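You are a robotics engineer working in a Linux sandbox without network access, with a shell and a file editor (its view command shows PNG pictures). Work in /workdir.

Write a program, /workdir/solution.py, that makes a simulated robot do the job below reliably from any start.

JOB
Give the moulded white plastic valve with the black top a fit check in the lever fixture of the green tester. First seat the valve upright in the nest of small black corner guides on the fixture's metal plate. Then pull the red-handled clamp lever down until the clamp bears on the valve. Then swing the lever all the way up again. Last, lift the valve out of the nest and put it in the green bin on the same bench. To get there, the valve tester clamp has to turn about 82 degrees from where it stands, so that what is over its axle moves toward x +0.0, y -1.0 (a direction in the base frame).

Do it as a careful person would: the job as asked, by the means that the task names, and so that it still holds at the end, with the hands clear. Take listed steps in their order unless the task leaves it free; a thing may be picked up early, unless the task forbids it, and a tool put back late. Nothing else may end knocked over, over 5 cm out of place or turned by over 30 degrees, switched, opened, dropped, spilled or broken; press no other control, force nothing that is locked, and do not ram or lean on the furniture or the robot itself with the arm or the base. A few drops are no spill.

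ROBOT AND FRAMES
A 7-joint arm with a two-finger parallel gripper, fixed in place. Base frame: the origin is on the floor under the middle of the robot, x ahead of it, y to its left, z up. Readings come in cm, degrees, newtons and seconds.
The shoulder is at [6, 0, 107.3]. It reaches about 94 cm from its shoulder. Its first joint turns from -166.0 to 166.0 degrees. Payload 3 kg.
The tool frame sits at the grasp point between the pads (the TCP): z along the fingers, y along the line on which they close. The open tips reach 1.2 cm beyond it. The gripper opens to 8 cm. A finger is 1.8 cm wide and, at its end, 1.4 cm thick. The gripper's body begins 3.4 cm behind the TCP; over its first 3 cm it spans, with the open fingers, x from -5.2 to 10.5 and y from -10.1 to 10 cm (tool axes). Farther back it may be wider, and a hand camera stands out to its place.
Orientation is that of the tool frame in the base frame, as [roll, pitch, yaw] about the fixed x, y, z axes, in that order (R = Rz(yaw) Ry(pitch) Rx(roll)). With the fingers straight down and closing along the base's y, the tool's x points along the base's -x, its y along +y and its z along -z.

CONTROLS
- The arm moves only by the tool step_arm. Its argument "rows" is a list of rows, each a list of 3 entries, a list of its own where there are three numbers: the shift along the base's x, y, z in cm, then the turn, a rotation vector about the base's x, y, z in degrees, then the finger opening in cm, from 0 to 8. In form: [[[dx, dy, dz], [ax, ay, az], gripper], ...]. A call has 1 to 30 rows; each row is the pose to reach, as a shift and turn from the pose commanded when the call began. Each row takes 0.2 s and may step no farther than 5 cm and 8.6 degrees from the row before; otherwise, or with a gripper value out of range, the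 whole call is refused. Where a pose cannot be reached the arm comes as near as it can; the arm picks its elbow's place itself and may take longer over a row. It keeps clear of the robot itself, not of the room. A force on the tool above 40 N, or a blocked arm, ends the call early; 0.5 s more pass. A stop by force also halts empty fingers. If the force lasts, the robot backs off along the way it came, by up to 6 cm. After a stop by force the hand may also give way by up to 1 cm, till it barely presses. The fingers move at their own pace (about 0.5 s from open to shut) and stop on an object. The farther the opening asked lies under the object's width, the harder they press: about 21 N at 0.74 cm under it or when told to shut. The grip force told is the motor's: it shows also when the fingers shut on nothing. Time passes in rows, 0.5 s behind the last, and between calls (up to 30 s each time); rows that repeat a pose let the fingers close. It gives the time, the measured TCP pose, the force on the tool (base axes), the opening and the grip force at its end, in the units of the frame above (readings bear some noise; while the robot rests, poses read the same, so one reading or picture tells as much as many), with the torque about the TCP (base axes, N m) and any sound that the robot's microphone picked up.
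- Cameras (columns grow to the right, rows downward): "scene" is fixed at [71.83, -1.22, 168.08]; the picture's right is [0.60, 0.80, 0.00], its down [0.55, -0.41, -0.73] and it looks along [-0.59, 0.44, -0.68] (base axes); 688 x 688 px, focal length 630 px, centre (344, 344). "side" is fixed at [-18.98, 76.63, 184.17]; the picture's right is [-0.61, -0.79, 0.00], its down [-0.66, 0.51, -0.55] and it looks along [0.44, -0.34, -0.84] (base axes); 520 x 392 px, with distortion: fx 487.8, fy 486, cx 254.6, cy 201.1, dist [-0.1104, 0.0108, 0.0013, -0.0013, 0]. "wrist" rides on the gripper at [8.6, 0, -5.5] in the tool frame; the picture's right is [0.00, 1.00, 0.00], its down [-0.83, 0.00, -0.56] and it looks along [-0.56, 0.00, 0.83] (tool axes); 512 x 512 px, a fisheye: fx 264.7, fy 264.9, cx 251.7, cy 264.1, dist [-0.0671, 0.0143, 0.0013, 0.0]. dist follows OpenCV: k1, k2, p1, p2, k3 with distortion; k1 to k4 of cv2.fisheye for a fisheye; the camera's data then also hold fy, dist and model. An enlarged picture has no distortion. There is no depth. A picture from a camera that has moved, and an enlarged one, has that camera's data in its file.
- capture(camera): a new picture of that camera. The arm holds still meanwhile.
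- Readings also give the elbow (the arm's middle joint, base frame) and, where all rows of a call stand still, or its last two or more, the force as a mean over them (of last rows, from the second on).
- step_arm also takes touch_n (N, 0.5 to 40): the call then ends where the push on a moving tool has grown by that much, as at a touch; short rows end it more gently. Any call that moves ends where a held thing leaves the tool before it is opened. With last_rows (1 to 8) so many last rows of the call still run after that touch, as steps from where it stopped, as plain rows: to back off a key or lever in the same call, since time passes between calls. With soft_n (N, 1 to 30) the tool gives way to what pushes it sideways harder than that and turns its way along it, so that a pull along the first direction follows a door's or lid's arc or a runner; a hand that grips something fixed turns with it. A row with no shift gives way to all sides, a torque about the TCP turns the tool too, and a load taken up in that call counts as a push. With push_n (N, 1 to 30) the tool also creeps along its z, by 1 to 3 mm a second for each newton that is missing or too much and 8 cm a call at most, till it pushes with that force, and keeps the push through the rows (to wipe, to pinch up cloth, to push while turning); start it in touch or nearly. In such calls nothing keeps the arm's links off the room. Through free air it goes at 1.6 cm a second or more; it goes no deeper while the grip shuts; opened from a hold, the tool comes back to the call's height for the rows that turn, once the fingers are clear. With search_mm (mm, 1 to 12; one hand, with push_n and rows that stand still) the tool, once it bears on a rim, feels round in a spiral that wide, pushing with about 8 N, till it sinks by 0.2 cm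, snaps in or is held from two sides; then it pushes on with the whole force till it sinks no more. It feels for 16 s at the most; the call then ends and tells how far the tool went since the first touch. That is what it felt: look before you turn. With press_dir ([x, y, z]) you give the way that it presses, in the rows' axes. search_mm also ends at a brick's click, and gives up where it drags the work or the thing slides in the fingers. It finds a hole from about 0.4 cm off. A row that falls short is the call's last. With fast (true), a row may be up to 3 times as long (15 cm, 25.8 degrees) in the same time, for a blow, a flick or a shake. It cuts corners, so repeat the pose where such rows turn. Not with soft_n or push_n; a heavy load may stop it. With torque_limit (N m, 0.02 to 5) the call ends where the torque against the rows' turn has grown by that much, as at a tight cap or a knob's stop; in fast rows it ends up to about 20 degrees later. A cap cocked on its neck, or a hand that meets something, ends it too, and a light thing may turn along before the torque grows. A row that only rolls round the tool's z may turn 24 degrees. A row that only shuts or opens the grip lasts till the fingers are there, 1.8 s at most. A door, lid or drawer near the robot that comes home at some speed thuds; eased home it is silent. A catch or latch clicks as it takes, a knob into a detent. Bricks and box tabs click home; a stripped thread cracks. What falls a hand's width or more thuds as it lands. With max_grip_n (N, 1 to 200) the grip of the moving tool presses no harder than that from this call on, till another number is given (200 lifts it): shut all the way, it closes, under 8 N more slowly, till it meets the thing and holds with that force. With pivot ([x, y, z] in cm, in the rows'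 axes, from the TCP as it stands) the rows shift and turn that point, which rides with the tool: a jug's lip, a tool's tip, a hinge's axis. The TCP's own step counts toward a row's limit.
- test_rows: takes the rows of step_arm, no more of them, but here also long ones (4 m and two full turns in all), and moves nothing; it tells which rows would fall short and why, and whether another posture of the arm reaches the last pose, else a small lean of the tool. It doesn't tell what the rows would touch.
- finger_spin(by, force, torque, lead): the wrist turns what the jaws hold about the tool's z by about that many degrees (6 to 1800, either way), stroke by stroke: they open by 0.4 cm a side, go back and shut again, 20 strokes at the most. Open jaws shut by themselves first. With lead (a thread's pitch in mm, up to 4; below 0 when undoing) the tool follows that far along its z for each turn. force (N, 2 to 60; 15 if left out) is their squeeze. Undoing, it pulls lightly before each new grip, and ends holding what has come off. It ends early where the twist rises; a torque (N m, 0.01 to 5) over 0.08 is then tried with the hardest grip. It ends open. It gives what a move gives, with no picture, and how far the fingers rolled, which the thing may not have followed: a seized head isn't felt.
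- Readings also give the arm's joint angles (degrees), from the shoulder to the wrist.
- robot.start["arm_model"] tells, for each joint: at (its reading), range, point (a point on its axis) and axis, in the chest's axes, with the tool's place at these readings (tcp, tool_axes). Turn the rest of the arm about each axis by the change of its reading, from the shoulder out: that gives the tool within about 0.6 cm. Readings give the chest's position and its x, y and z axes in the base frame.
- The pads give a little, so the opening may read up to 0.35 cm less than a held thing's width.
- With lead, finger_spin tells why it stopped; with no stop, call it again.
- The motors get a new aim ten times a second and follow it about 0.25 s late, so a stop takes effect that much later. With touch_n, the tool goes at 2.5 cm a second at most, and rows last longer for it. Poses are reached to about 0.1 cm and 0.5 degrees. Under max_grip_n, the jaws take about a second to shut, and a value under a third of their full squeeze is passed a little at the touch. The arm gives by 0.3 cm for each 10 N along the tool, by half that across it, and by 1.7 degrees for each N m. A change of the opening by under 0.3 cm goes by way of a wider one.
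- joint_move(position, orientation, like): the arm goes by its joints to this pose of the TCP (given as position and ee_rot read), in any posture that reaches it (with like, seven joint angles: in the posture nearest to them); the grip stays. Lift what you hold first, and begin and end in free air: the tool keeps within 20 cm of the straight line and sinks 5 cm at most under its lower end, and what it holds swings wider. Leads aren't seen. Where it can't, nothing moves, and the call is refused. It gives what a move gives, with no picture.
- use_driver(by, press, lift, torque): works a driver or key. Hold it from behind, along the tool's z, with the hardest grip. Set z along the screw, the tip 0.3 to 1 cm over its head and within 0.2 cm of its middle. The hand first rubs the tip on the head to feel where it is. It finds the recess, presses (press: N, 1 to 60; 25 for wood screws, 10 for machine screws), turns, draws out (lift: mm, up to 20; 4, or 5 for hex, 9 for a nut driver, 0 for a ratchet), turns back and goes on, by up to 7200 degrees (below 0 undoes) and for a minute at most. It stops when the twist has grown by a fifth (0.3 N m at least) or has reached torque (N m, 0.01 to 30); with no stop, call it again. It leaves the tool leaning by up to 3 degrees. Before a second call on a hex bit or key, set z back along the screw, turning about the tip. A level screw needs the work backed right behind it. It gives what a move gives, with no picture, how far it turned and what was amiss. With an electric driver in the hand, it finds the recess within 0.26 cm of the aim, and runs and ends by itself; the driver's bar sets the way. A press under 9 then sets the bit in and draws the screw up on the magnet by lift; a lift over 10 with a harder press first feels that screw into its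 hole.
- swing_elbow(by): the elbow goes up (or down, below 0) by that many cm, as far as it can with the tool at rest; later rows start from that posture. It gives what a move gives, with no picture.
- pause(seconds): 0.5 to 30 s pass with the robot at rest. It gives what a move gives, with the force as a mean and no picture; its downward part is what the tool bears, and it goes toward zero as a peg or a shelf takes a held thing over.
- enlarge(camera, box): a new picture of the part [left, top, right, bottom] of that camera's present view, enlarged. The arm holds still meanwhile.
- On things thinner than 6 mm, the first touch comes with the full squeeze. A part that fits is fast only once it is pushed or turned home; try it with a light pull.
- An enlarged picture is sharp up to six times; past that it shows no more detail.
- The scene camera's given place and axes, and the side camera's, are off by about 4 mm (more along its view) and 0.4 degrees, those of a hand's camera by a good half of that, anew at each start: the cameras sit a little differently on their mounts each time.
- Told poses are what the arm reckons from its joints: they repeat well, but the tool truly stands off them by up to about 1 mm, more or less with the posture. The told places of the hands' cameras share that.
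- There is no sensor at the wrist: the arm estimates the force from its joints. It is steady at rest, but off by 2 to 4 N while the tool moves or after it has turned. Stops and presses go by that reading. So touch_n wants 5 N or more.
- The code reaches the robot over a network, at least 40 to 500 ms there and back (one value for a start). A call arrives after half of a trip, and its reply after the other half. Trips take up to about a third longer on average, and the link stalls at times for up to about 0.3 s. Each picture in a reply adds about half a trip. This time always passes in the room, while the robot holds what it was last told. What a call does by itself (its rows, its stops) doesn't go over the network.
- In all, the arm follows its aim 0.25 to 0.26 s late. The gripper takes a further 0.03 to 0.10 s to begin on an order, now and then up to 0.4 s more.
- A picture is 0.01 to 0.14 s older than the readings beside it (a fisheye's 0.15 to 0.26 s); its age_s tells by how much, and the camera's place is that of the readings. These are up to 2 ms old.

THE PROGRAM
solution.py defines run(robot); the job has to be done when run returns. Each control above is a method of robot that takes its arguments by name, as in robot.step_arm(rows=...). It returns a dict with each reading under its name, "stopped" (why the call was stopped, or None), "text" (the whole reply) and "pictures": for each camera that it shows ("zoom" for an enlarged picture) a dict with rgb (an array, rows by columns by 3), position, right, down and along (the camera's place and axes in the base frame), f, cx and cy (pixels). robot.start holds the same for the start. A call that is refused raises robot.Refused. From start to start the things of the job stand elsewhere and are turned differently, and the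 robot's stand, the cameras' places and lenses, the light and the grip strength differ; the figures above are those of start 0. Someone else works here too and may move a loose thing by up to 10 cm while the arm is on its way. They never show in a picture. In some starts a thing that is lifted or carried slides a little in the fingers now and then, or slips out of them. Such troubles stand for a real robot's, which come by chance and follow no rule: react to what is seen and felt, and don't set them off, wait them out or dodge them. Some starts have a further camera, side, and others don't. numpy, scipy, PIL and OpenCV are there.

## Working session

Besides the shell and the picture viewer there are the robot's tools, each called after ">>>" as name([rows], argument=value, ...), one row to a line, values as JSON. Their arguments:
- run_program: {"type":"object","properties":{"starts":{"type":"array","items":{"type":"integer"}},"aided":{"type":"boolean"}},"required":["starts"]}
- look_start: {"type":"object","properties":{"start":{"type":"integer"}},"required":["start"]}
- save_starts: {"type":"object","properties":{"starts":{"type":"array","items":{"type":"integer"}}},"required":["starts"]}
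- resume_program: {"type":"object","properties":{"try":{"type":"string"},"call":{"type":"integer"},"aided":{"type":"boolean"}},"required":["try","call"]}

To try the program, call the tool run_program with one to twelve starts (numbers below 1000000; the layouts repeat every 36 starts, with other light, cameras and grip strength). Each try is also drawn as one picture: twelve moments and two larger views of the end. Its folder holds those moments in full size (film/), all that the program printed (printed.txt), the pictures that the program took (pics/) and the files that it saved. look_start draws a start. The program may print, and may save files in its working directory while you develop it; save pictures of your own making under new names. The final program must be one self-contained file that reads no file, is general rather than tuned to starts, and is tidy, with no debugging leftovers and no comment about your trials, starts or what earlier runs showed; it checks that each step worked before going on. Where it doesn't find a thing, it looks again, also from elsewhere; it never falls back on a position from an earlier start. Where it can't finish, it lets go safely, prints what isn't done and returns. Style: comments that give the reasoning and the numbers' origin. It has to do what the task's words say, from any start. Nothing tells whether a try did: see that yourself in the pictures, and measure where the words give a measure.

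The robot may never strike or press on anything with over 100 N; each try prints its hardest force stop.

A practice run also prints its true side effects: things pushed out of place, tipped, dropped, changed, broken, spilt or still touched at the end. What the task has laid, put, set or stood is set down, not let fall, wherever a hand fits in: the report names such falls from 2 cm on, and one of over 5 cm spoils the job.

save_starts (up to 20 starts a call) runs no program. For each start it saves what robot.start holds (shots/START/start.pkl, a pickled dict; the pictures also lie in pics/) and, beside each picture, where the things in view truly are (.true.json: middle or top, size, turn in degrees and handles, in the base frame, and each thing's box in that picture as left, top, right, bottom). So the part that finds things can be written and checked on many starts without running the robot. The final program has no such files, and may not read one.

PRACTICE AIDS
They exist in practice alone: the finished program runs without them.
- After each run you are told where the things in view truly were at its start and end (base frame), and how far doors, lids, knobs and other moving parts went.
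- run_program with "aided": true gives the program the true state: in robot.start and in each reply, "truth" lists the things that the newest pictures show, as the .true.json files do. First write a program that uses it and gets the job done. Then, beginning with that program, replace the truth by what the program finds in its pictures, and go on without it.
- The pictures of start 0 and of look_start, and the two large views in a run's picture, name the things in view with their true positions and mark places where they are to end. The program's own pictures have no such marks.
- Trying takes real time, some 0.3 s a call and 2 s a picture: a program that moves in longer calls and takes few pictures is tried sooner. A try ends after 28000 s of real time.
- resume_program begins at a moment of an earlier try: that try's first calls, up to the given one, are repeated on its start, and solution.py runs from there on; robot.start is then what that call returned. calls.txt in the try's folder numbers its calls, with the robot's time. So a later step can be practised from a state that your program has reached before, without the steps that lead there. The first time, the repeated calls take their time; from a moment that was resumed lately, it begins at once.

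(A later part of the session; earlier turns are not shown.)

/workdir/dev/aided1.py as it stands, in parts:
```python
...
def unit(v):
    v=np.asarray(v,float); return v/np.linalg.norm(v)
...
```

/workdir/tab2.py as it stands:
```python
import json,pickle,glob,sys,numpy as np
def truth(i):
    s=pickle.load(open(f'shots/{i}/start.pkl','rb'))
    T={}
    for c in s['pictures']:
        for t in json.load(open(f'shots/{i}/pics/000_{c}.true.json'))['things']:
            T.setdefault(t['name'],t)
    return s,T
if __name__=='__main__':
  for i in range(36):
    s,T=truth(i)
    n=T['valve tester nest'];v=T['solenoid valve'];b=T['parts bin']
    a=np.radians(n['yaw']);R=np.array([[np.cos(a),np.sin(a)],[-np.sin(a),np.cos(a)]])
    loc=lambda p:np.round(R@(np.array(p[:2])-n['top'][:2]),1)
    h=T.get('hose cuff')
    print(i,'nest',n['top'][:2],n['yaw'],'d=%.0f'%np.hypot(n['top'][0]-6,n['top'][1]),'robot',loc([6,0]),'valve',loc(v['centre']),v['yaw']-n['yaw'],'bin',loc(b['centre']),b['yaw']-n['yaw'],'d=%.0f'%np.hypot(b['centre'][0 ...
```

>>> run_program(starts=[0], aided=true)

```text
start 0: the program ran to its end; ended at 13 s after 9 calls; force stops 0; side effects: none; picture: runs/008_start0/film.png
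truly, at the start (base frame, cm): solenoid valve middle [19.6, 35.3, 88.3], turned -67.0 degrees; valve tester nest top [20.0, 68.0, 87.0], turned 0.0 degrees; valve tester clamp middle [20.0, 74.5, 106.8], turned to 85.0 degrees (shut -3.0, open 85.0); parts bin middle [44.5, 46.1, 88.0], turned -47.0 degrees; hose cuff middle [3.1, 43.0, 87.7], turned 90.0 degrees
truly, at the end (base frame, cm): solenoid valve middle [19.6, 35.3, 88.3], turned -67.0 degrees; valve tester nest top [20.0, 68.0, 87.0], turned 0.0 degrees; valve tester clamp middle [20.0, 74.5, 106.8], turned to 85.0 degrees (shut -3.0, open 85.0); parts bin middle [44.5, 46.1, 88.0], turned -47.0 degrees
truly, parts that move: valve tester clamp turns from -3 (shut) to 85 (open) degrees: 85 at the start, 85 to 85 on the way, 85 at the end
e robot's body; short by 27.6 cm and 0.0 degrees; another posture of the arm reaches the last pose)", 'truth': [{'name': 'solenoid valve', 'centre': [19.6, 35.3, 88.3], 'size': [8.4, 3.4, 6.6], 'yaw': -67.0, 'tilt': 0, 'foot_top_z': [85.0, 91.6]}, {'name': 'valve tester nest', 'top': [20.0, 68.0, 87.0], 'size': [10.0, 5.0], 'yaw': 0.0}, {'name': 'valve tester clamp', 'centre': [20.0, 74.5, 106.8], 'handles': [[20.0, 74.0, 112.8]], 'moves': 'turns', 'axis': [-1.0, 0.0, 0.0], 'pivot': [20.0, 75.5, 95.8], 'now': 85.0, 'shut_open': [-3.0, 85.0]}, {'name': 'parts bin', 'centre': [44.5, 46.1, 88.0], 'size': [14.0, 20.0, 6.0], 'yaw': -47.0, 'tilt': 0, 'foot_top_z': [85.0, 91.0]}, {'name': 'hose cuff', 'centre': [3.1, 43.0, 87.7], 'size': [4.4, 4.3, 5.5], 'yaw': 90.0, 'tilt': 0, 'foot_top_z': [85.0, 90.5]}], 'pictures': {}}
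{'stopped': None, 'text': 'every row is in reach', 'every row is in reach': '', 'truth': [{'name': 'solenoid valve', 'centre': [19.6, 35.3, 88.3], 'size': [8.4, 3.4, 6.6], 'yaw': -67.0, 'tilt': 0, 'foot_top_z': [85.0, 91.6]}, {'name': 'valve tester nest', 'top': [20.0, 68.0, 87.0], 'size': [10.0, 5.0], 'yaw': 0.0}, {'name': 'valve tester clamp', 'centre': [20.0, 74.5, 106.8], 'handles': [[20.0, 74.0, 112.8]], 'moves': 'turns', 'axis': [-1.0, 0.0, 0.0], 'pivot': [20.0, 75.5, 95.8], 'now': 85.0, 'shut_open': [-3.0, 85.0]}, {'name': 'parts bin', 'centre': [44.5, 46.1, 88.0], 'size': [14.0, 20.0, 6.0], 'yaw': -47.0, 'tilt': 0, 'foot_top_z': [85.0, 91.0]}, {'name': 'hose cuff', 'centre': [3.1, 43.0, 87.7], 'size': [4.4, 4.3, 5.5], 'yaw': 90.0, 'tilt': 0, 'foot_top_z': [85.0, 90.5]}], 'pictures': {}}
REFUSED [70, -10, 0, 95, 0, 95, 0] [ 22.8  46.  130.7] it found no way there; nothing moved
REFUSED [100, -40, 40, 110, 20, 95, 90] [-32.7  14.2 131.1] it found no way there; nothing moved
REFUSED [150, -40, 0, 110, 0, 105, 90] [-19.8  14.9 137.9] it found no way there; nothing moved
OK [150, -55, 0, 90, 0, 140, 90] [  2.    2.4 148.5] 5.9 [1.94, 2.35, 148.5] [142.4, -55.0, 0.3, 90.0, 1.2, 140.2, 83.5] None [0.1, -0.4, 0.3]
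OK [150, -70, 0, 110, 0, 140, 90] [  5.8   0.2 139.9] 7.5 [5.82, 0.18, 139.88] [143.1, -70.1, 0.0, 110.0, -0.1, 139.9, 83.0] None [2.0, 1.4, 2.6]
OK [60, -70, 0, 110, 0, 140, 60] [  6.2   0.3 139.9] 10.9 [6.14, 0.28, 139.91] [56.6, -69.9, 0.0, 109.9, 0.2, 140.1, 56.4] None [0.6, -1.1, 0.9]
OK [60, -30, 0, 105, 0, 105, 30] [ 23.6  30.4 136. ] 13.1 [23.58, 30.46, 136.01] [57.7, -29.7, 1.5, 104.6, 0.7, 105.4, 29.2] None [1.5, -0.9, 0.5]
```

View /workdir/runs/008_start0/film.png

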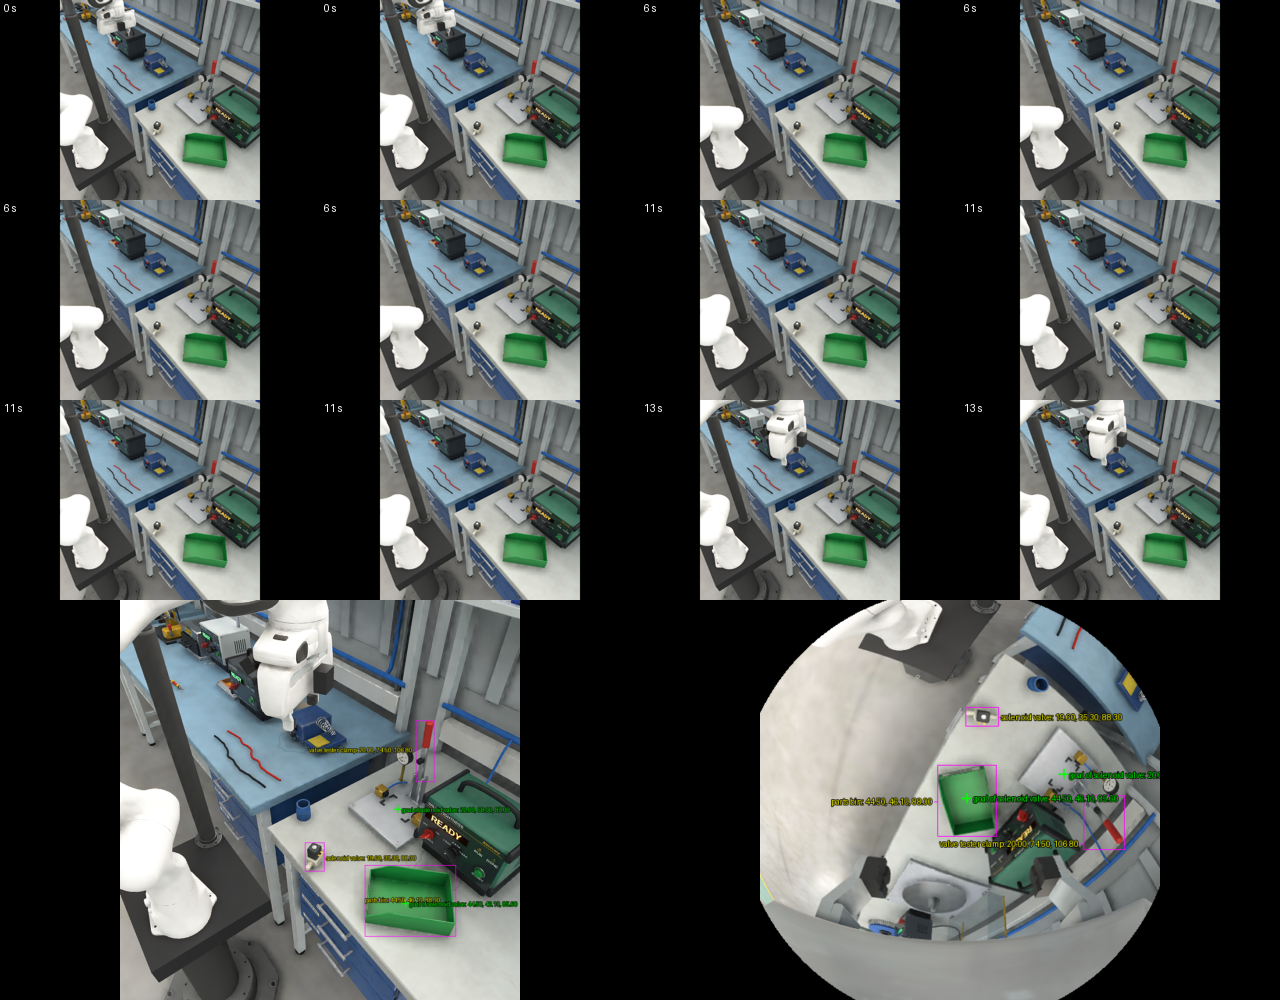

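```bash
cd /workdir; cut -c1-700 runs/008_start0/printed.txt | head -5; cat runs/008_start0/calls.txt
```

```text
(array([-16.68759689,  37.54756068, 126.74230763]), array([[-9.99999061e-01, -1.52488114e-03, -3.46123562e-04],
       [-1.52694476e-03,  9.99998519e-01,  2.88715157e-03],
       [ 3.40364833e-04,  2.88747608e-03, -9.99999497e-01]]))
{'stopped': None, 'text': "would fall short: row 1 (row 1: the arm would meet the robot's body; short by 27.6 cm and 0.0 degrees; another posture of the arm reaches the last pose)", 'would fall short': "row 1 (row 1: the arm would meet the robot's body; short by 27.6 cm and 0.0 degrees; another posture of the arm reaches the last pose)", 'truth': [{'name': 'solenoid valve', 'centre': [19.6, 35.3, 88.3], 'size': [8.4, 3.4, 6.6], 'yaw': -67.0, 'tilt': 0, 'foot_top_z': [85.0, 91.6]}, {'name': 'valve tester nest', 'top': [20.0, 68.0, 87.0], 'size': [10.0, 5.0], 'yaw': 0.0}, {'name': 'valve tester clamp', 'centre': [20.0, 74.5, 106.8], 'handles': [[20.0, 74.0, 112.8]], 'moves': 'turns', 'axis': [
{'stopped': None, 'text': 'every row is in reach', 'every row is in reach': '', 'truth': [{'name': 'solenoid valve', 'centre': [19.6, 35.3, 88.3], 'size': [8.4, 3.4, 6.6], 'yaw': -67.0, 'tilt': 0, 'foot_top_z': [85.0, 91.6]}, {'name': 'valve tester nest', 'top': [20.0, 68.0, 87.0], 'size': [10.0, 5.0], 'yaw': 0.0}, {'name': 'valve tester clamp', 'centre': [20.0, 74.5, 106.8], 'handles': [[20.0, 74.0, 112.8]], 'moves': 'turns', 'axis': [-1.0, 0.0, 0.0], 'pivot': [20.0, 75.5, 95.8], 'now': 85.0, 'shut_open': [-3.0, 85.0]}, {'name': 'parts bin', 'centre': [44.5, 46.1, 88.0], 'size': [14.0, 20.0, 6.0], 'yaw': -47.0, 'tilt': 0, 'foot_top_z': [85.0, 91.0]}, {'name': 'hose cuff', 'centre': [3.1, 43
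1 0.2 s test_rows
2 0.5 s test_rows
3 5.9 s joint_move
4 7.5 s joint_move
5 10.9 s joint_move
6 13.1 s joint_move
```

>>> save_starts(starts=[40,41,42,43,44,45,46,47,48,49,50,51,52,53,54,55,56,57,58,59])

```text
shots/40: start.pkl, pics/000_scene.true.json, pics/000_wrist.true.json, pics/000_side.true.json
shots/41: start.pkl, pics/000_scene.true.json, pics/000_wrist.true.json, pics/000_side.true.json
shots/42: start.pkl, pics/000_scene.true.json, pics/000_wrist.true.json, pics/000_side.true.json
shots/43: start.pkl, pics/000_scene.true.json, pics/000_wrist.true.json, pics/000_side.true.json
shots/44: start.pkl, pics/000_scene.true.json, pics/000_wrist.true.json, pics/000_side.true.json
shots/45: start.pkl, pics/000_scene.true.json, pics/000_wrist.true.json, pics/000_side.true.json
shots/46: start.pkl, pics/000_scene.true.json, pics/000_wrist.true.json, pics/000_side.true.json
shots/47: start.pkl, pics/000_scene.true.json, pics/000_wrist.true.json, pics/000_side.true.json
shots/48: start.pkl, pics/000_scene.true.json, pics/000_wrist.true.json, pics/000_side.true.json
shots/49: start.pkl, pics/000_scene.true.json, pics/000_wrist.true.json, pics/000_side.true.json
shots/50: start.pkl, pics/000_scene.true.json, pics/000_wrist.true.json, pics/000_side.true.json
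shots/51: start.pkl, pics/000_scene.true.json, pics/000_wrist.true.json, pics/000_side.true.json
shots/52: start.pkl, pics/000_scene.true.json, pics/000_wrist.true.json, pics/000_side.true.json
shots/53: start.pkl, pics/000_scene.true.json, pics/000_wrist.true.json, pics/000_side.true.json
shots/54: start.pkl, pics/000_scene.true.json, pics/000_wrist.true.json, pics/000_side.true.json
shots/55: start.pkl, pics/000_scene.true.json, pics/000_wrist.true.json, pics/000_side.true.json
shots/56: start.pkl, pics/000_scene.true.json, pics/000_wrist.true.json, pics/000_side.true.json
shots/57: start.pkl, pics/000_scene.true.json, pics/000_wrist.true.json, pics/000_side.true.json
shots/58: start.pkl, pics/000_scene.true.json, pics/000_wrist.true.json, pics/000_side.true.json
shots/59: start.pkl, pics/000_scene.true.json, pics/000_wrist.true.json, pics/000_side.true.json
```

>>> save_starts(starts=[60,61,62,63,64,65,66,67,68,69,70,71,72,73,74,75,76,77,78,79])

```text
shots/60: start.pkl, pics/000_scene.true.json, pics/000_wrist.true.json, pics/000_side.true.json
shots/61: start.pkl, pics/000_scene.true.json, pics/000_wrist.true.json, pics/000_side.true.json
shots/62: start.pkl, pics/000_scene.true.json, pics/000_wrist.true.json, pics/000_side.true.json
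shots/63: start.pkl, pics/000_scene.true.json, pics/000_wrist.true.json, pics/000_side.true.json
shots/64: start.pkl, pics/000_scene.true.json, pics/000_wrist.true.json, pics/000_side.true.json
shots/65: start.pkl, pics/000_scene.true.json, pics/000_wrist.true.json, pics/000_side.true.json
shots/66: start.pkl, pics/000_scene.true.json, pics/000_wrist.true.json, pics/000_side.true.json
shots/67: start.pkl, pics/000_scene.true.json, pics/000_wrist.true.json, pics/000_side.true.json
shots/68: start.pkl, pics/000_scene.true.json, pics/000_wrist.true.json, pics/000_side.true.json
shots/69: start.pkl, pics/000_scene.true.json, pics/000_wrist.true.json, pics/000_side.true.json
shots/70: start.pkl, pics/000_scene.true.json, pics/000_wrist.true.json, pics/000_side.true.json
shots/71: start.pkl, pics/000_scene.true.json, pics/000_wrist.true.json, pics/000_side.true.json
shots/72: start.pkl, pics/000_scene.true.json, pics/000_wrist.true.json, pics/000_side.true.json
shots/73: start.pkl, pics/000_scene.true.json, pics/000_wrist.true.json, pics/000_side.true.json
shots/74: start.pkl, pics/000_scene.true.json, pics/000_wrist.true.json, pics/000_side.true.json
shots/75: start.pkl, pics/000_scene.true.json, pics/000_wrist.true.json, pics/000_side.true.json
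shots/76: start.pkl, pics/000_scene.true.json, pics/000_wrist.true.json, pics/000_side.true.json
shots/77: start.pkl, pics/000_scene.true.json, pics/000_wrist.true.json, pics/000_side.true.json
shots/78: start.pkl, pics/000_scene.true.json, pics/000_wrist.true.json, pics/000_side.true.json
shots/79: start.pkl, pics/000_scene.true.json, pics/000_wrist.true.json, pics/000_side.true.json
```

>>> save_starts(starts=[80,81,82,83,84,85,86,87,88,89,90,91,92,93,94,95,96,97,98,99])

```text
shots/80: start.pkl, pics/000_scene.true.json, pics/000_wrist.true.json, pics/000_side.true.json
shots/81: start.pkl, pics/000_scene.true.json, pics/000_wrist.true.json, pics/000_side.true.json
shots/82: start.pkl, pics/000_scene.true.json, pics/000_wrist.true.json, pics/000_side.true.json
shots/83: start.pkl, pics/000_scene.true.json, pics/000_wrist.true.json, pics/000_side.true.json
shots/84: start.pkl, pics/000_scene.true.json, pics/000_wrist.true.json, pics/000_side.true.json
shots/85: start.pkl, pics/000_scene.true.json, pics/000_wrist.true.json, pics/000_side.true.json
shots/86: start.pkl, pics/000_scene.true.json, pics/000_wrist.true.json, pics/000_side.true.json
shots/87: start.pkl, pics/000_scene.true.json, pics/000_wrist.true.json, pics/000_side.true.json
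shots/88: start.pkl, pics/000_scene.true.json, pics/000_wrist.true.json, pics/000_side.true.json
shots/89: start.pkl, pics/000_scene.true.json, pics/000_wrist.true.json, pics/000_side.true.json
shots/90: start.pkl, pics/000_scene.true.json, pics/000_wrist.true.json, pics/000_side.true.json
shots/91: start.pkl, pics/000_scene.true.json, pics/000_wrist.true.json, pics/000_side.true.json
shots/92: start.pkl, pics/000_scene.true.json, pics/000_wrist.true.json, pics/000_side.true.json
shots/93: start.pkl, pics/000_scene.true.json, pics/000_wrist.true.json, pics/000_side.true.json
shots/94: start.pkl, pics/000_scene.true.json, pics/000_wrist.true.json, pics/000_side.true.json
shots/95: start.pkl, pics/000_scene.true.json, pics/000_wrist.true.json, pics/000_side.true.json
shots/96: start.pkl, pics/000_scene.true.json, pics/000_wrist.true.json, pics/000_side.true.json
shots/97: start.pkl, pics/000_scene.true.json, pics/000_wrist.true.json, pics/000_side.true.json
shots/98: start.pkl, pics/000_scene.true.json, pics/000_wrist.true.json, pics/000_side.true.json
shots/99: start.pkl, pics/000_scene.true.json, pics/000_wrist.true.json, pics/000_side.true.json
```

```bash
cd /workdir; python3 - <<'E'
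import sys;sys.path.insert(0,'dev');sys.path.insert(0,'.')
from tools import *
from tab2 import truth
for i in range(100):
    s,T=truth(i);m=s['arm_model'];e=np.array(m['point'][3]);w=np.array(m['point'][5])
    d=unit((w-e)[:2]);side=d[0]*(17-e[1])-d[1]*(-16-e[0])
    n=T.get('valve tester nest')
    if side<16 or len(s['pictures'])<3 or n is None: print(i,s['position'],s['joint angles'],'side %.1f'%side,list(s['pictures']),n and n['top'])
P=np.array([truth(i)[0]['position'] for i in range(100)]);print(P.min(0),P.max(0))
print({(s['pictures']['wrist']['rgb'].shape,s['pictures']['wrist'].get('model'),s['pictures']['scene']['rgb'].shape,s['pictures']['scene'].get('model')) for s in (truth(i)[0] for i in range(100))})
f=np.array([[s['pictures']['wrist'][k] for k in ('f','cx','cy')] for s in (truth(i)[0] for i in range(100))]);print(f.min(0),f.max(0))
o=[]
for i in range(100):
    s=truth(i)[0];R=Rot.from_euler('xyz',s['ee_rot'],degrees=True).as_matrix();c=s['pictures']['wrist'];o.append(np.r_[R.T@(c['position']-s['position']),R.T@c['along']])
print(np.min(o,0),np.max(o,0))
E
```

```text
0 [-16.69, 37.52, 126.69] [49.0, -39.6, 48.7, 109.9, 28.9, 97.5, 94.4] side 2.1 ['scene', 'wrist', 'side'] [20.0, 68.0, 87.0]
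4 [47.67, -14.63, 135.9] [-13.9, -15.1, -4.3, 92.1, -1.1, 102.9, -18.2] side 9.7 ['scene', 'wrist', 'side'] [62.2, 26.9, 87.0]
5 [38.74, -22.91, 127.01] [-24.8, -27.6, -7.5, 116.8, -3.5, 90.6, -31.5] side 4.7 ['scene', 'wrist', 'side'] [73.0, 20.0, 87.0]
6 [-4.66, 41.78, 123.82] [62.6, -28.2, 32.2, 117.4, 14.5, 87.1, 90.8] side 12.5 ['scene', 'wrist', 'side'] [20.0, 63.0, 87.0]
10 [-12.89, 46.78, 123.8] [73.0, -12.4, 34.5, 105.2, 7.0, 85.1, 106.2] side 11.8 ['scene', 'wrist', 'side'] [20.0, 68.0, 87.0]
11 [-7.53, 40.38, 125.84] [80.1, -25.5, 21.8, 115.0, 9.1, 88.8, 99.9] side 12.7 ['scene', 'wrist', 'side'] [20.0, 68.0, 87.0]
12 [-12.71, 35.92, 123.86] [41.1, -52.5, 47.0, 118.7, 36.3, 100.4, 81.7] side 2.0 ['scene', 'wrist', 'side'] [15.0, 63.0, 87.0]
17 [-13.68, 46.59, 123.79] [75.4, -12.0, 33.3, 105.1, 6.5, 85.0, 107.6] side 11.6 ['scene', 'wrist', 'side'] [20.0, 63.0, 87.0]
19 [-2.11, 39.47, 128.76] [59.1, -31.6, 29.6, 112.6, 15.1, 95.3, 86.4] side 13.3 ['scene', 'wrist', 'side'] [20.0, 63.0, 87.0]
21 [-15.12, 46.1, 123.85] [87.7, -10.6, 24.2, 104.8, 4.3, 84.8, 111.2] side 11.6 ['scene', 'wrist', 'side'] [25.0, 63.0, 87.0]
25 [-20.16, 35.78, 123.72] [61.0, -35.6, 47.5, 114.6, 25.4, 91.2, 103.0] side 1.2 ['scene', 'wrist', 'side'] [15.0, 63.0, 87.0]
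28 [51.14, -3.47, 129.93] [-1.6, -17.0, -2.3, 103.3, -0.7, 93.6, -3.7] side 15.8 ['scene', 'wrist', 'side'] [58.7, 30.4, 87.0]
30 [19.03, -32.81, 134.7] [-60.2, -30.9, -5.1, 107.6, -2.7, 103.2, -65.2] side -11.5 ['scene', 'wrist', 'side'] [63.0, -20.0, 87.0]
33 [45.92, -18.55, 134.85] [-19.0, -16.2, -4.6, 94.8, -1.4, 101.3, -23.6] side 7.3 ['scene', 'wrist', 'side'] [58.7, 23.3, 87.0]
43 [-12.33, 46.89, 123.84] [74.2, -12.4, 32.9, 105.4, 6.7, 85.0, 105.9] side 12.2 ['scene', 'wrist', 'side'] [15.0, 63.0, 87.0]
45 [17.35, -36.24, 128.04] [-66.1, -30.4, -4.6, 117.6, -2.3, 92.7, -70.2] side -13.8 ['scene', 'wrist', 'side'] [63.0, -20.0, 87.0]
47 [-15.35, 38.06, 126.36] [49.6, -38.5, 47.7, 111.0, 27.6, 96.4, 93.6] side 3.2 ['scene', 'wrist', 'side'] [20.0, 68.0, 87.0]
49 [-15.24, 46.11, 123.75] [87.7, -10.5, 24.2, 104.8, 4.4, 84.8, 111.1] side 11.6 ['scene', 'wrist', 'side'] [15.0, 63.0, 87.0]
64 [52.41, -4.04, 130.45] [-1.0, -14.4, -3.3, 100.0, -0.8, 94.4, -4.3] side 15.7 ['scene', 'wrist', 'side'] [58.7, 30.4, 87.0]
65 [-13.95, 46.47, 123.79] [76.6, -11.9, 32.6, 105.0, 6.4, 85.0, 108.0] side 11.5 ['scene', 'wrist', 'side'] [20.0, 68.0, 87.0]
66 [16.03, -33.8, 128.97] [-64.8, -34.7, -5.7, 119.3, -3.3, 95.3, -69.7] side -13.1 ['scene', 'wrist', 'side'] [63.0, -20.0, 87.0]
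69 [47.41, -19.09, 126.1] [-19.4, -18.0, -4.3, 109.9, -1.4, 88.0, -23.5] side 7.4 ['scene', 'wrist', 'side'] [58.7, 23.3, 87.0]
70 [-16.08, 45.81, 123.79] [97.4, -9.8, 16.6, 104.6, 2.8, 84.7, 113.4] side 11.6 ['scene', 'wrist', 'side'] [15.0, 63.0, 87.0]
71 [-17.22, 37.31, 123.82] [59.8, -34.9, 45.5, 115.3, 24.0, 90.6, 99.8] side 3.3 ['scene', 'wrist', 'side'] [15.0, 63.0, 87.0]
72 [-11.44, 47.15, 123.8] [60.7, -14.8, 43.2, 105.5, 10.0, 85.5, 102.1] side 11.5 ['scene', 'wrist', 'side'] [20.0, 68.0, 87.0]
75 [-12.28, 46.93, 123.79] [71.3, -12.7, 35.3, 105.4, 7.3, 85.1, 105.2] side 12.0 ['scene', 'wrist', 'side'] [15.0, 63.0, 87.0]
79 [-19.36, 36.21, 123.74] [60.7, -35.4, 47.0, 114.8, 25.0, 91.0, 102.2] side 1.7 ['scene', 'wrist', 'side'] [15.0, 63.0, 87.0]
80 [-14.18, 46.35, 123.78] [82.4, -11.2, 27.8, 105.0, 5.2, 84.9, 109.3] side 11.8 ['scene', 'wrist', 'side'] [25.0, 63.0, 87.0]
81 [36.21, -13.86, 127.08] [-17.3, -39.0, -4.7, 125.1, -2.9, 93.8, -21.1] side 9.3 ['scene', 'wrist', 'side'] [63.0, -20.0, 87.0]
96 [-11.21, 47.2, 123.76] [60.7, -14.8, 42.9, 105.5, 10.0, 85.5, 101.8] side 11.6 ['scene', 'wrist', 'side'] [20.0, 68.0, 87.0]
[-20.16 -36.24 123.72] [ 52.75  55.06 136.52]
{((512, 512, 3), 'fisheye', (688, 688, 3), None)}
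[264.7 251.7 264.1] [264.7 251.7 264.1]
[ 8.41000000e+00 -1.39608107e-01 -5.53000000e+00 -5.64405074e-01
 -2.04286205e-03  8.25500000e-01] [ 8.70026455e+00  1.59607563e-01 -5.45977374e+00 -5.60546200e-01
  2.41493149e-03  8.28122924e-01]
```

```bash
cd /workdir; ls; ls dev runs; cat dev/base.py; cat dev/tools.py; cat tab2.py
```

```text
dev
pics
runs
shots
solution.py
start0
tab2.py
tabulate.py
dev:
aided1.py
base.py
mont.py
tools.py

runs:
003_start2
004_start24
005_start24
006_start0
006_start13
006_start17
006_start26
006_start28
006_start29
006_start4
006_start5
007_start0
007_start26
008_start0
import numpy as np, cv2, pickle
from scipy.spatial.transform import Rotation as Rot
def unit(v):
    v=np.asarray(v,float); return v/np.linalg.norm(v)
def rz(a): return Rot.from_euler('z',a,degrees=True).as_matrix()
def rx(a): return Rot.from_euler('x',a,degrees=True).as_matrix()
def ry(a): return Rot.from_euler('y',a,degrees=True).as_matrix()
def project(cam,P):
    P=np.atleast_2d(P)-cam['position']
    x,y,z=P@cam['right'],P@cam['down'],P@cam['along']
    f=cam['f'];fy=cam.get('fy',f);m=cam.get('model')
    if m=='fisheye':
        r=np.hypot(x,y)+1e-12;t=np.arctan2(r,z);k=cam['dist']
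        td=t*(1+k[0]*t**2+k[1]*t**4+k[2]*t**6+k[3]*t**8)
        u,v=x/r*td,y/r*td
    else:
        u,v=x/z,y/z
        if m=='radial':
            k1,k2,p1,p2,k3=cam['dist'];r2=u*u+v*v;g=1+k1*r2+k2*r2**2+k3*r2**3
            u,v=u*g+2*p1*u*v+p2*(r2+2*u*u),v*g+p1*(r2+2*v*v)+2*p2*u*v
    return np.stack([cam['cx']+f*u,cam['cy']+fy*v],1)
class Arm:
    def __init__(s,robot):
        s.r=robot;s.last=robot.start
        s.p=np.array(s.last['position'],float);s.R=Rot.from_euler('xyz',s.last['ee_rot'],degrees=True).as_matrix();s.g=8.0
    def meas(s):
        return np.array(s.last['position'],float),Rot.from_euler('xyz',s.last['ee_rot'],degrees=True).as_matrix()
    def rows(s,poses,g=None,**kw):
        if g is not None: s.g=g
        for i in range(0,len(poses),30):
            ch=poses[i:i+30]
            rows=[[(p-s.p).tolist(),Rot.from_matrix(R@s.R.T).as_rotvec(degrees=True).tolist(),s.g] for p,R in ch]
            s.last=s.r.step_arm(rows=rows,**kw)
            if s.last['stopped']:
                print('STOP',s.last['text']);s.p,s.R=s.meas();return s.last
            s.p,s.R=ch[-1]
        return s.last
    def go(s,p,R=None,g=None,step=4,**kw):
        p=np.array(p,float);R=s.R if R is None else R
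        rv=Rot.from_matrix(R@s.R.T).as_rotvec()
        n=max(1,int(np.ceil(max(np.linalg.norm(p-s.p)/step,np.degrees(np.linalg.norm(rv))/8))))
        return s.rows([(s.p+(p-s.p)*t,Rot.from_rotvec(rv*t).as_matrix()@s.R) for t in np.arange(1,n+1)/n],g,**kw)
DOWN=np.diag([-1.,1,-1])
import sys,json,numpy as np,cv2
sys.path.insert(0,'/workdir/dev')
from base import *
def load(path):
    path=path.replace('.png','')
    c=json.load(open(path+'.json'));c={k:(np.array(v) if isinstance(v,list) else v) for k,v in c.items()}
    c['rgb']=cv2.imread(path+'.png')[:,:,::-1].copy();return c
def rect(cam,O,U,V,ur,vr,px=30,grid=1):
    us=np.arange(ur[0],ur[1],1/px)+.5/px;vs=np.arange(vr[1],vr[0],-1/px)-.5/px
    uu,vv=np.meshgrid(us,vs);P=np.array(O)+uu.reshape(-1,1)*np.array(U)+vv.reshape(-1,1)*np.array(V)
    q=(project(cam,P)-0.5).astype(np.float32)
    im=cv2.remap(cam['rgb'],q[:,0].reshape(uu.shape),q[:,1].reshape(uu.shape),cv2.INTER_CUBIC)
    ov=im.copy()
    for u in np.arange(np.ceil(ur[0]/grid)*grid,ur[1],grid):
        x=int((u-ur[0])*px);cv2.line(ov,(x,0),(x,im.shape[0]),(255,0,255),1)
    for v in np.arange(np.ceil(vr[0]/grid)*grid,vr[1],grid):
        y=int((vr[1]-v)*px);cv2.line(ov,(0,y),(im.shape[1],y),(255,0,255),1)
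    im=cv2.addWeighted(im,.65,ov,.35,0)
    for u in np.arange(np.ceil(ur[0]/grid)*grid,ur[1],grid):
        cv2.putText(im,'%g'%u,(int((u-ur[0])*px)-5,12),0,.35,(255,0,0),1)
    for v in np.arange(np.ceil(vr[0]/grid)*grid,vr[1],grid):
        cv2.putText(im,'%g'%v,(0,int((vr[1]-v)*px)+4),0,.35,(255,0,0),1)
    return im
def save(path,*ims):
    h=max(i.shape[0] for i in ims)
    cv2.imwrite(path,np.hstack([np.pad(i,((0,h-i.shape[0]),(0,4),(0,0))) for i in ims])[:,:,::-1])
def ray(cam,uv):
    uv=np.atleast_2d(np.array(uv,float));f=cam['f'];fy=cam.get('fy',f)
    K=np.array([[f,0,cam['cx']],[0,fy,cam['cy']],[0,0,1.]]);m=cam.get('model')
    if m=='fisheye':
        d=np.stack([(uv[:,0]-cam['cx'])/f,(uv[:,1]-cam['cy'])/fy],1);td=np.linalg.norm(d,axis=1)+1e-12;t=td.copy();k=cam['dist']
        for _ in range(8): t=td/(1+k[0]*t**2+k[1]*t**4+k[2]*t**6+k[3]*t**8)
        v=np.c_[d/td[:,None]*np.sin(t)[:,None],np.cos(t)]
    else:
        d=cv2.undistortPoints(uv[:,None],K,np.array(cam['dist'],float) if m else None)[:,0];v=np.c_[d,np.ones(len(d))]
    v=v@np.array([cam['right'],cam['down'],cam['along']]);return v/np.linalg.norm(v,axis=1)[:,None]
def hit(cam,uv,z):
    d=ray(cam,uv);return cam['position']+d*((z-cam['position'][2])/d[:,2])[:,None]
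import json,pickle,glob,sys,numpy as np
def truth(i):
    s=pickle.load(open(f'shots/{i}/start.pkl','rb'))
    T={}
    for c in s['pictures']:
        for t in json.load(open(f'shots/{i}/pics/000_{c}.true.json'))['things']:
            T.setdefault(t['name'],t)
    return s,T
if __name__=='__main__':
  for i in range(36):
    s,T=truth(i)
    n=T['valve tester nest'];v=T['solenoid valve'];b=T['parts bin']
    a=np.radians(n['yaw']);R=np.array([[np.cos(a),np.sin(a)],[-np.sin(a),np.cos(a)]])
    loc=lambda p:np.round(R@(np.array(p[:2])-n['top'][:2]),1)
    h=T.get('hose cuff')
    print(i,'nest',n['top'][:2],n['yaw'],'d=%.0f'%np.hypot(n['top'][0]-6,n['top'][1]),'robot',loc([6,0]),'valve',loc(v['centre']),v['yaw']-n['yaw'],'bin',loc(b['centre']),b['yaw']-n['yaw'],'d=%.0f'%np.hypot(b['centre'][0]-6,b['centre'][1]),'cuff',loc(h['centre']) if h else None)
```

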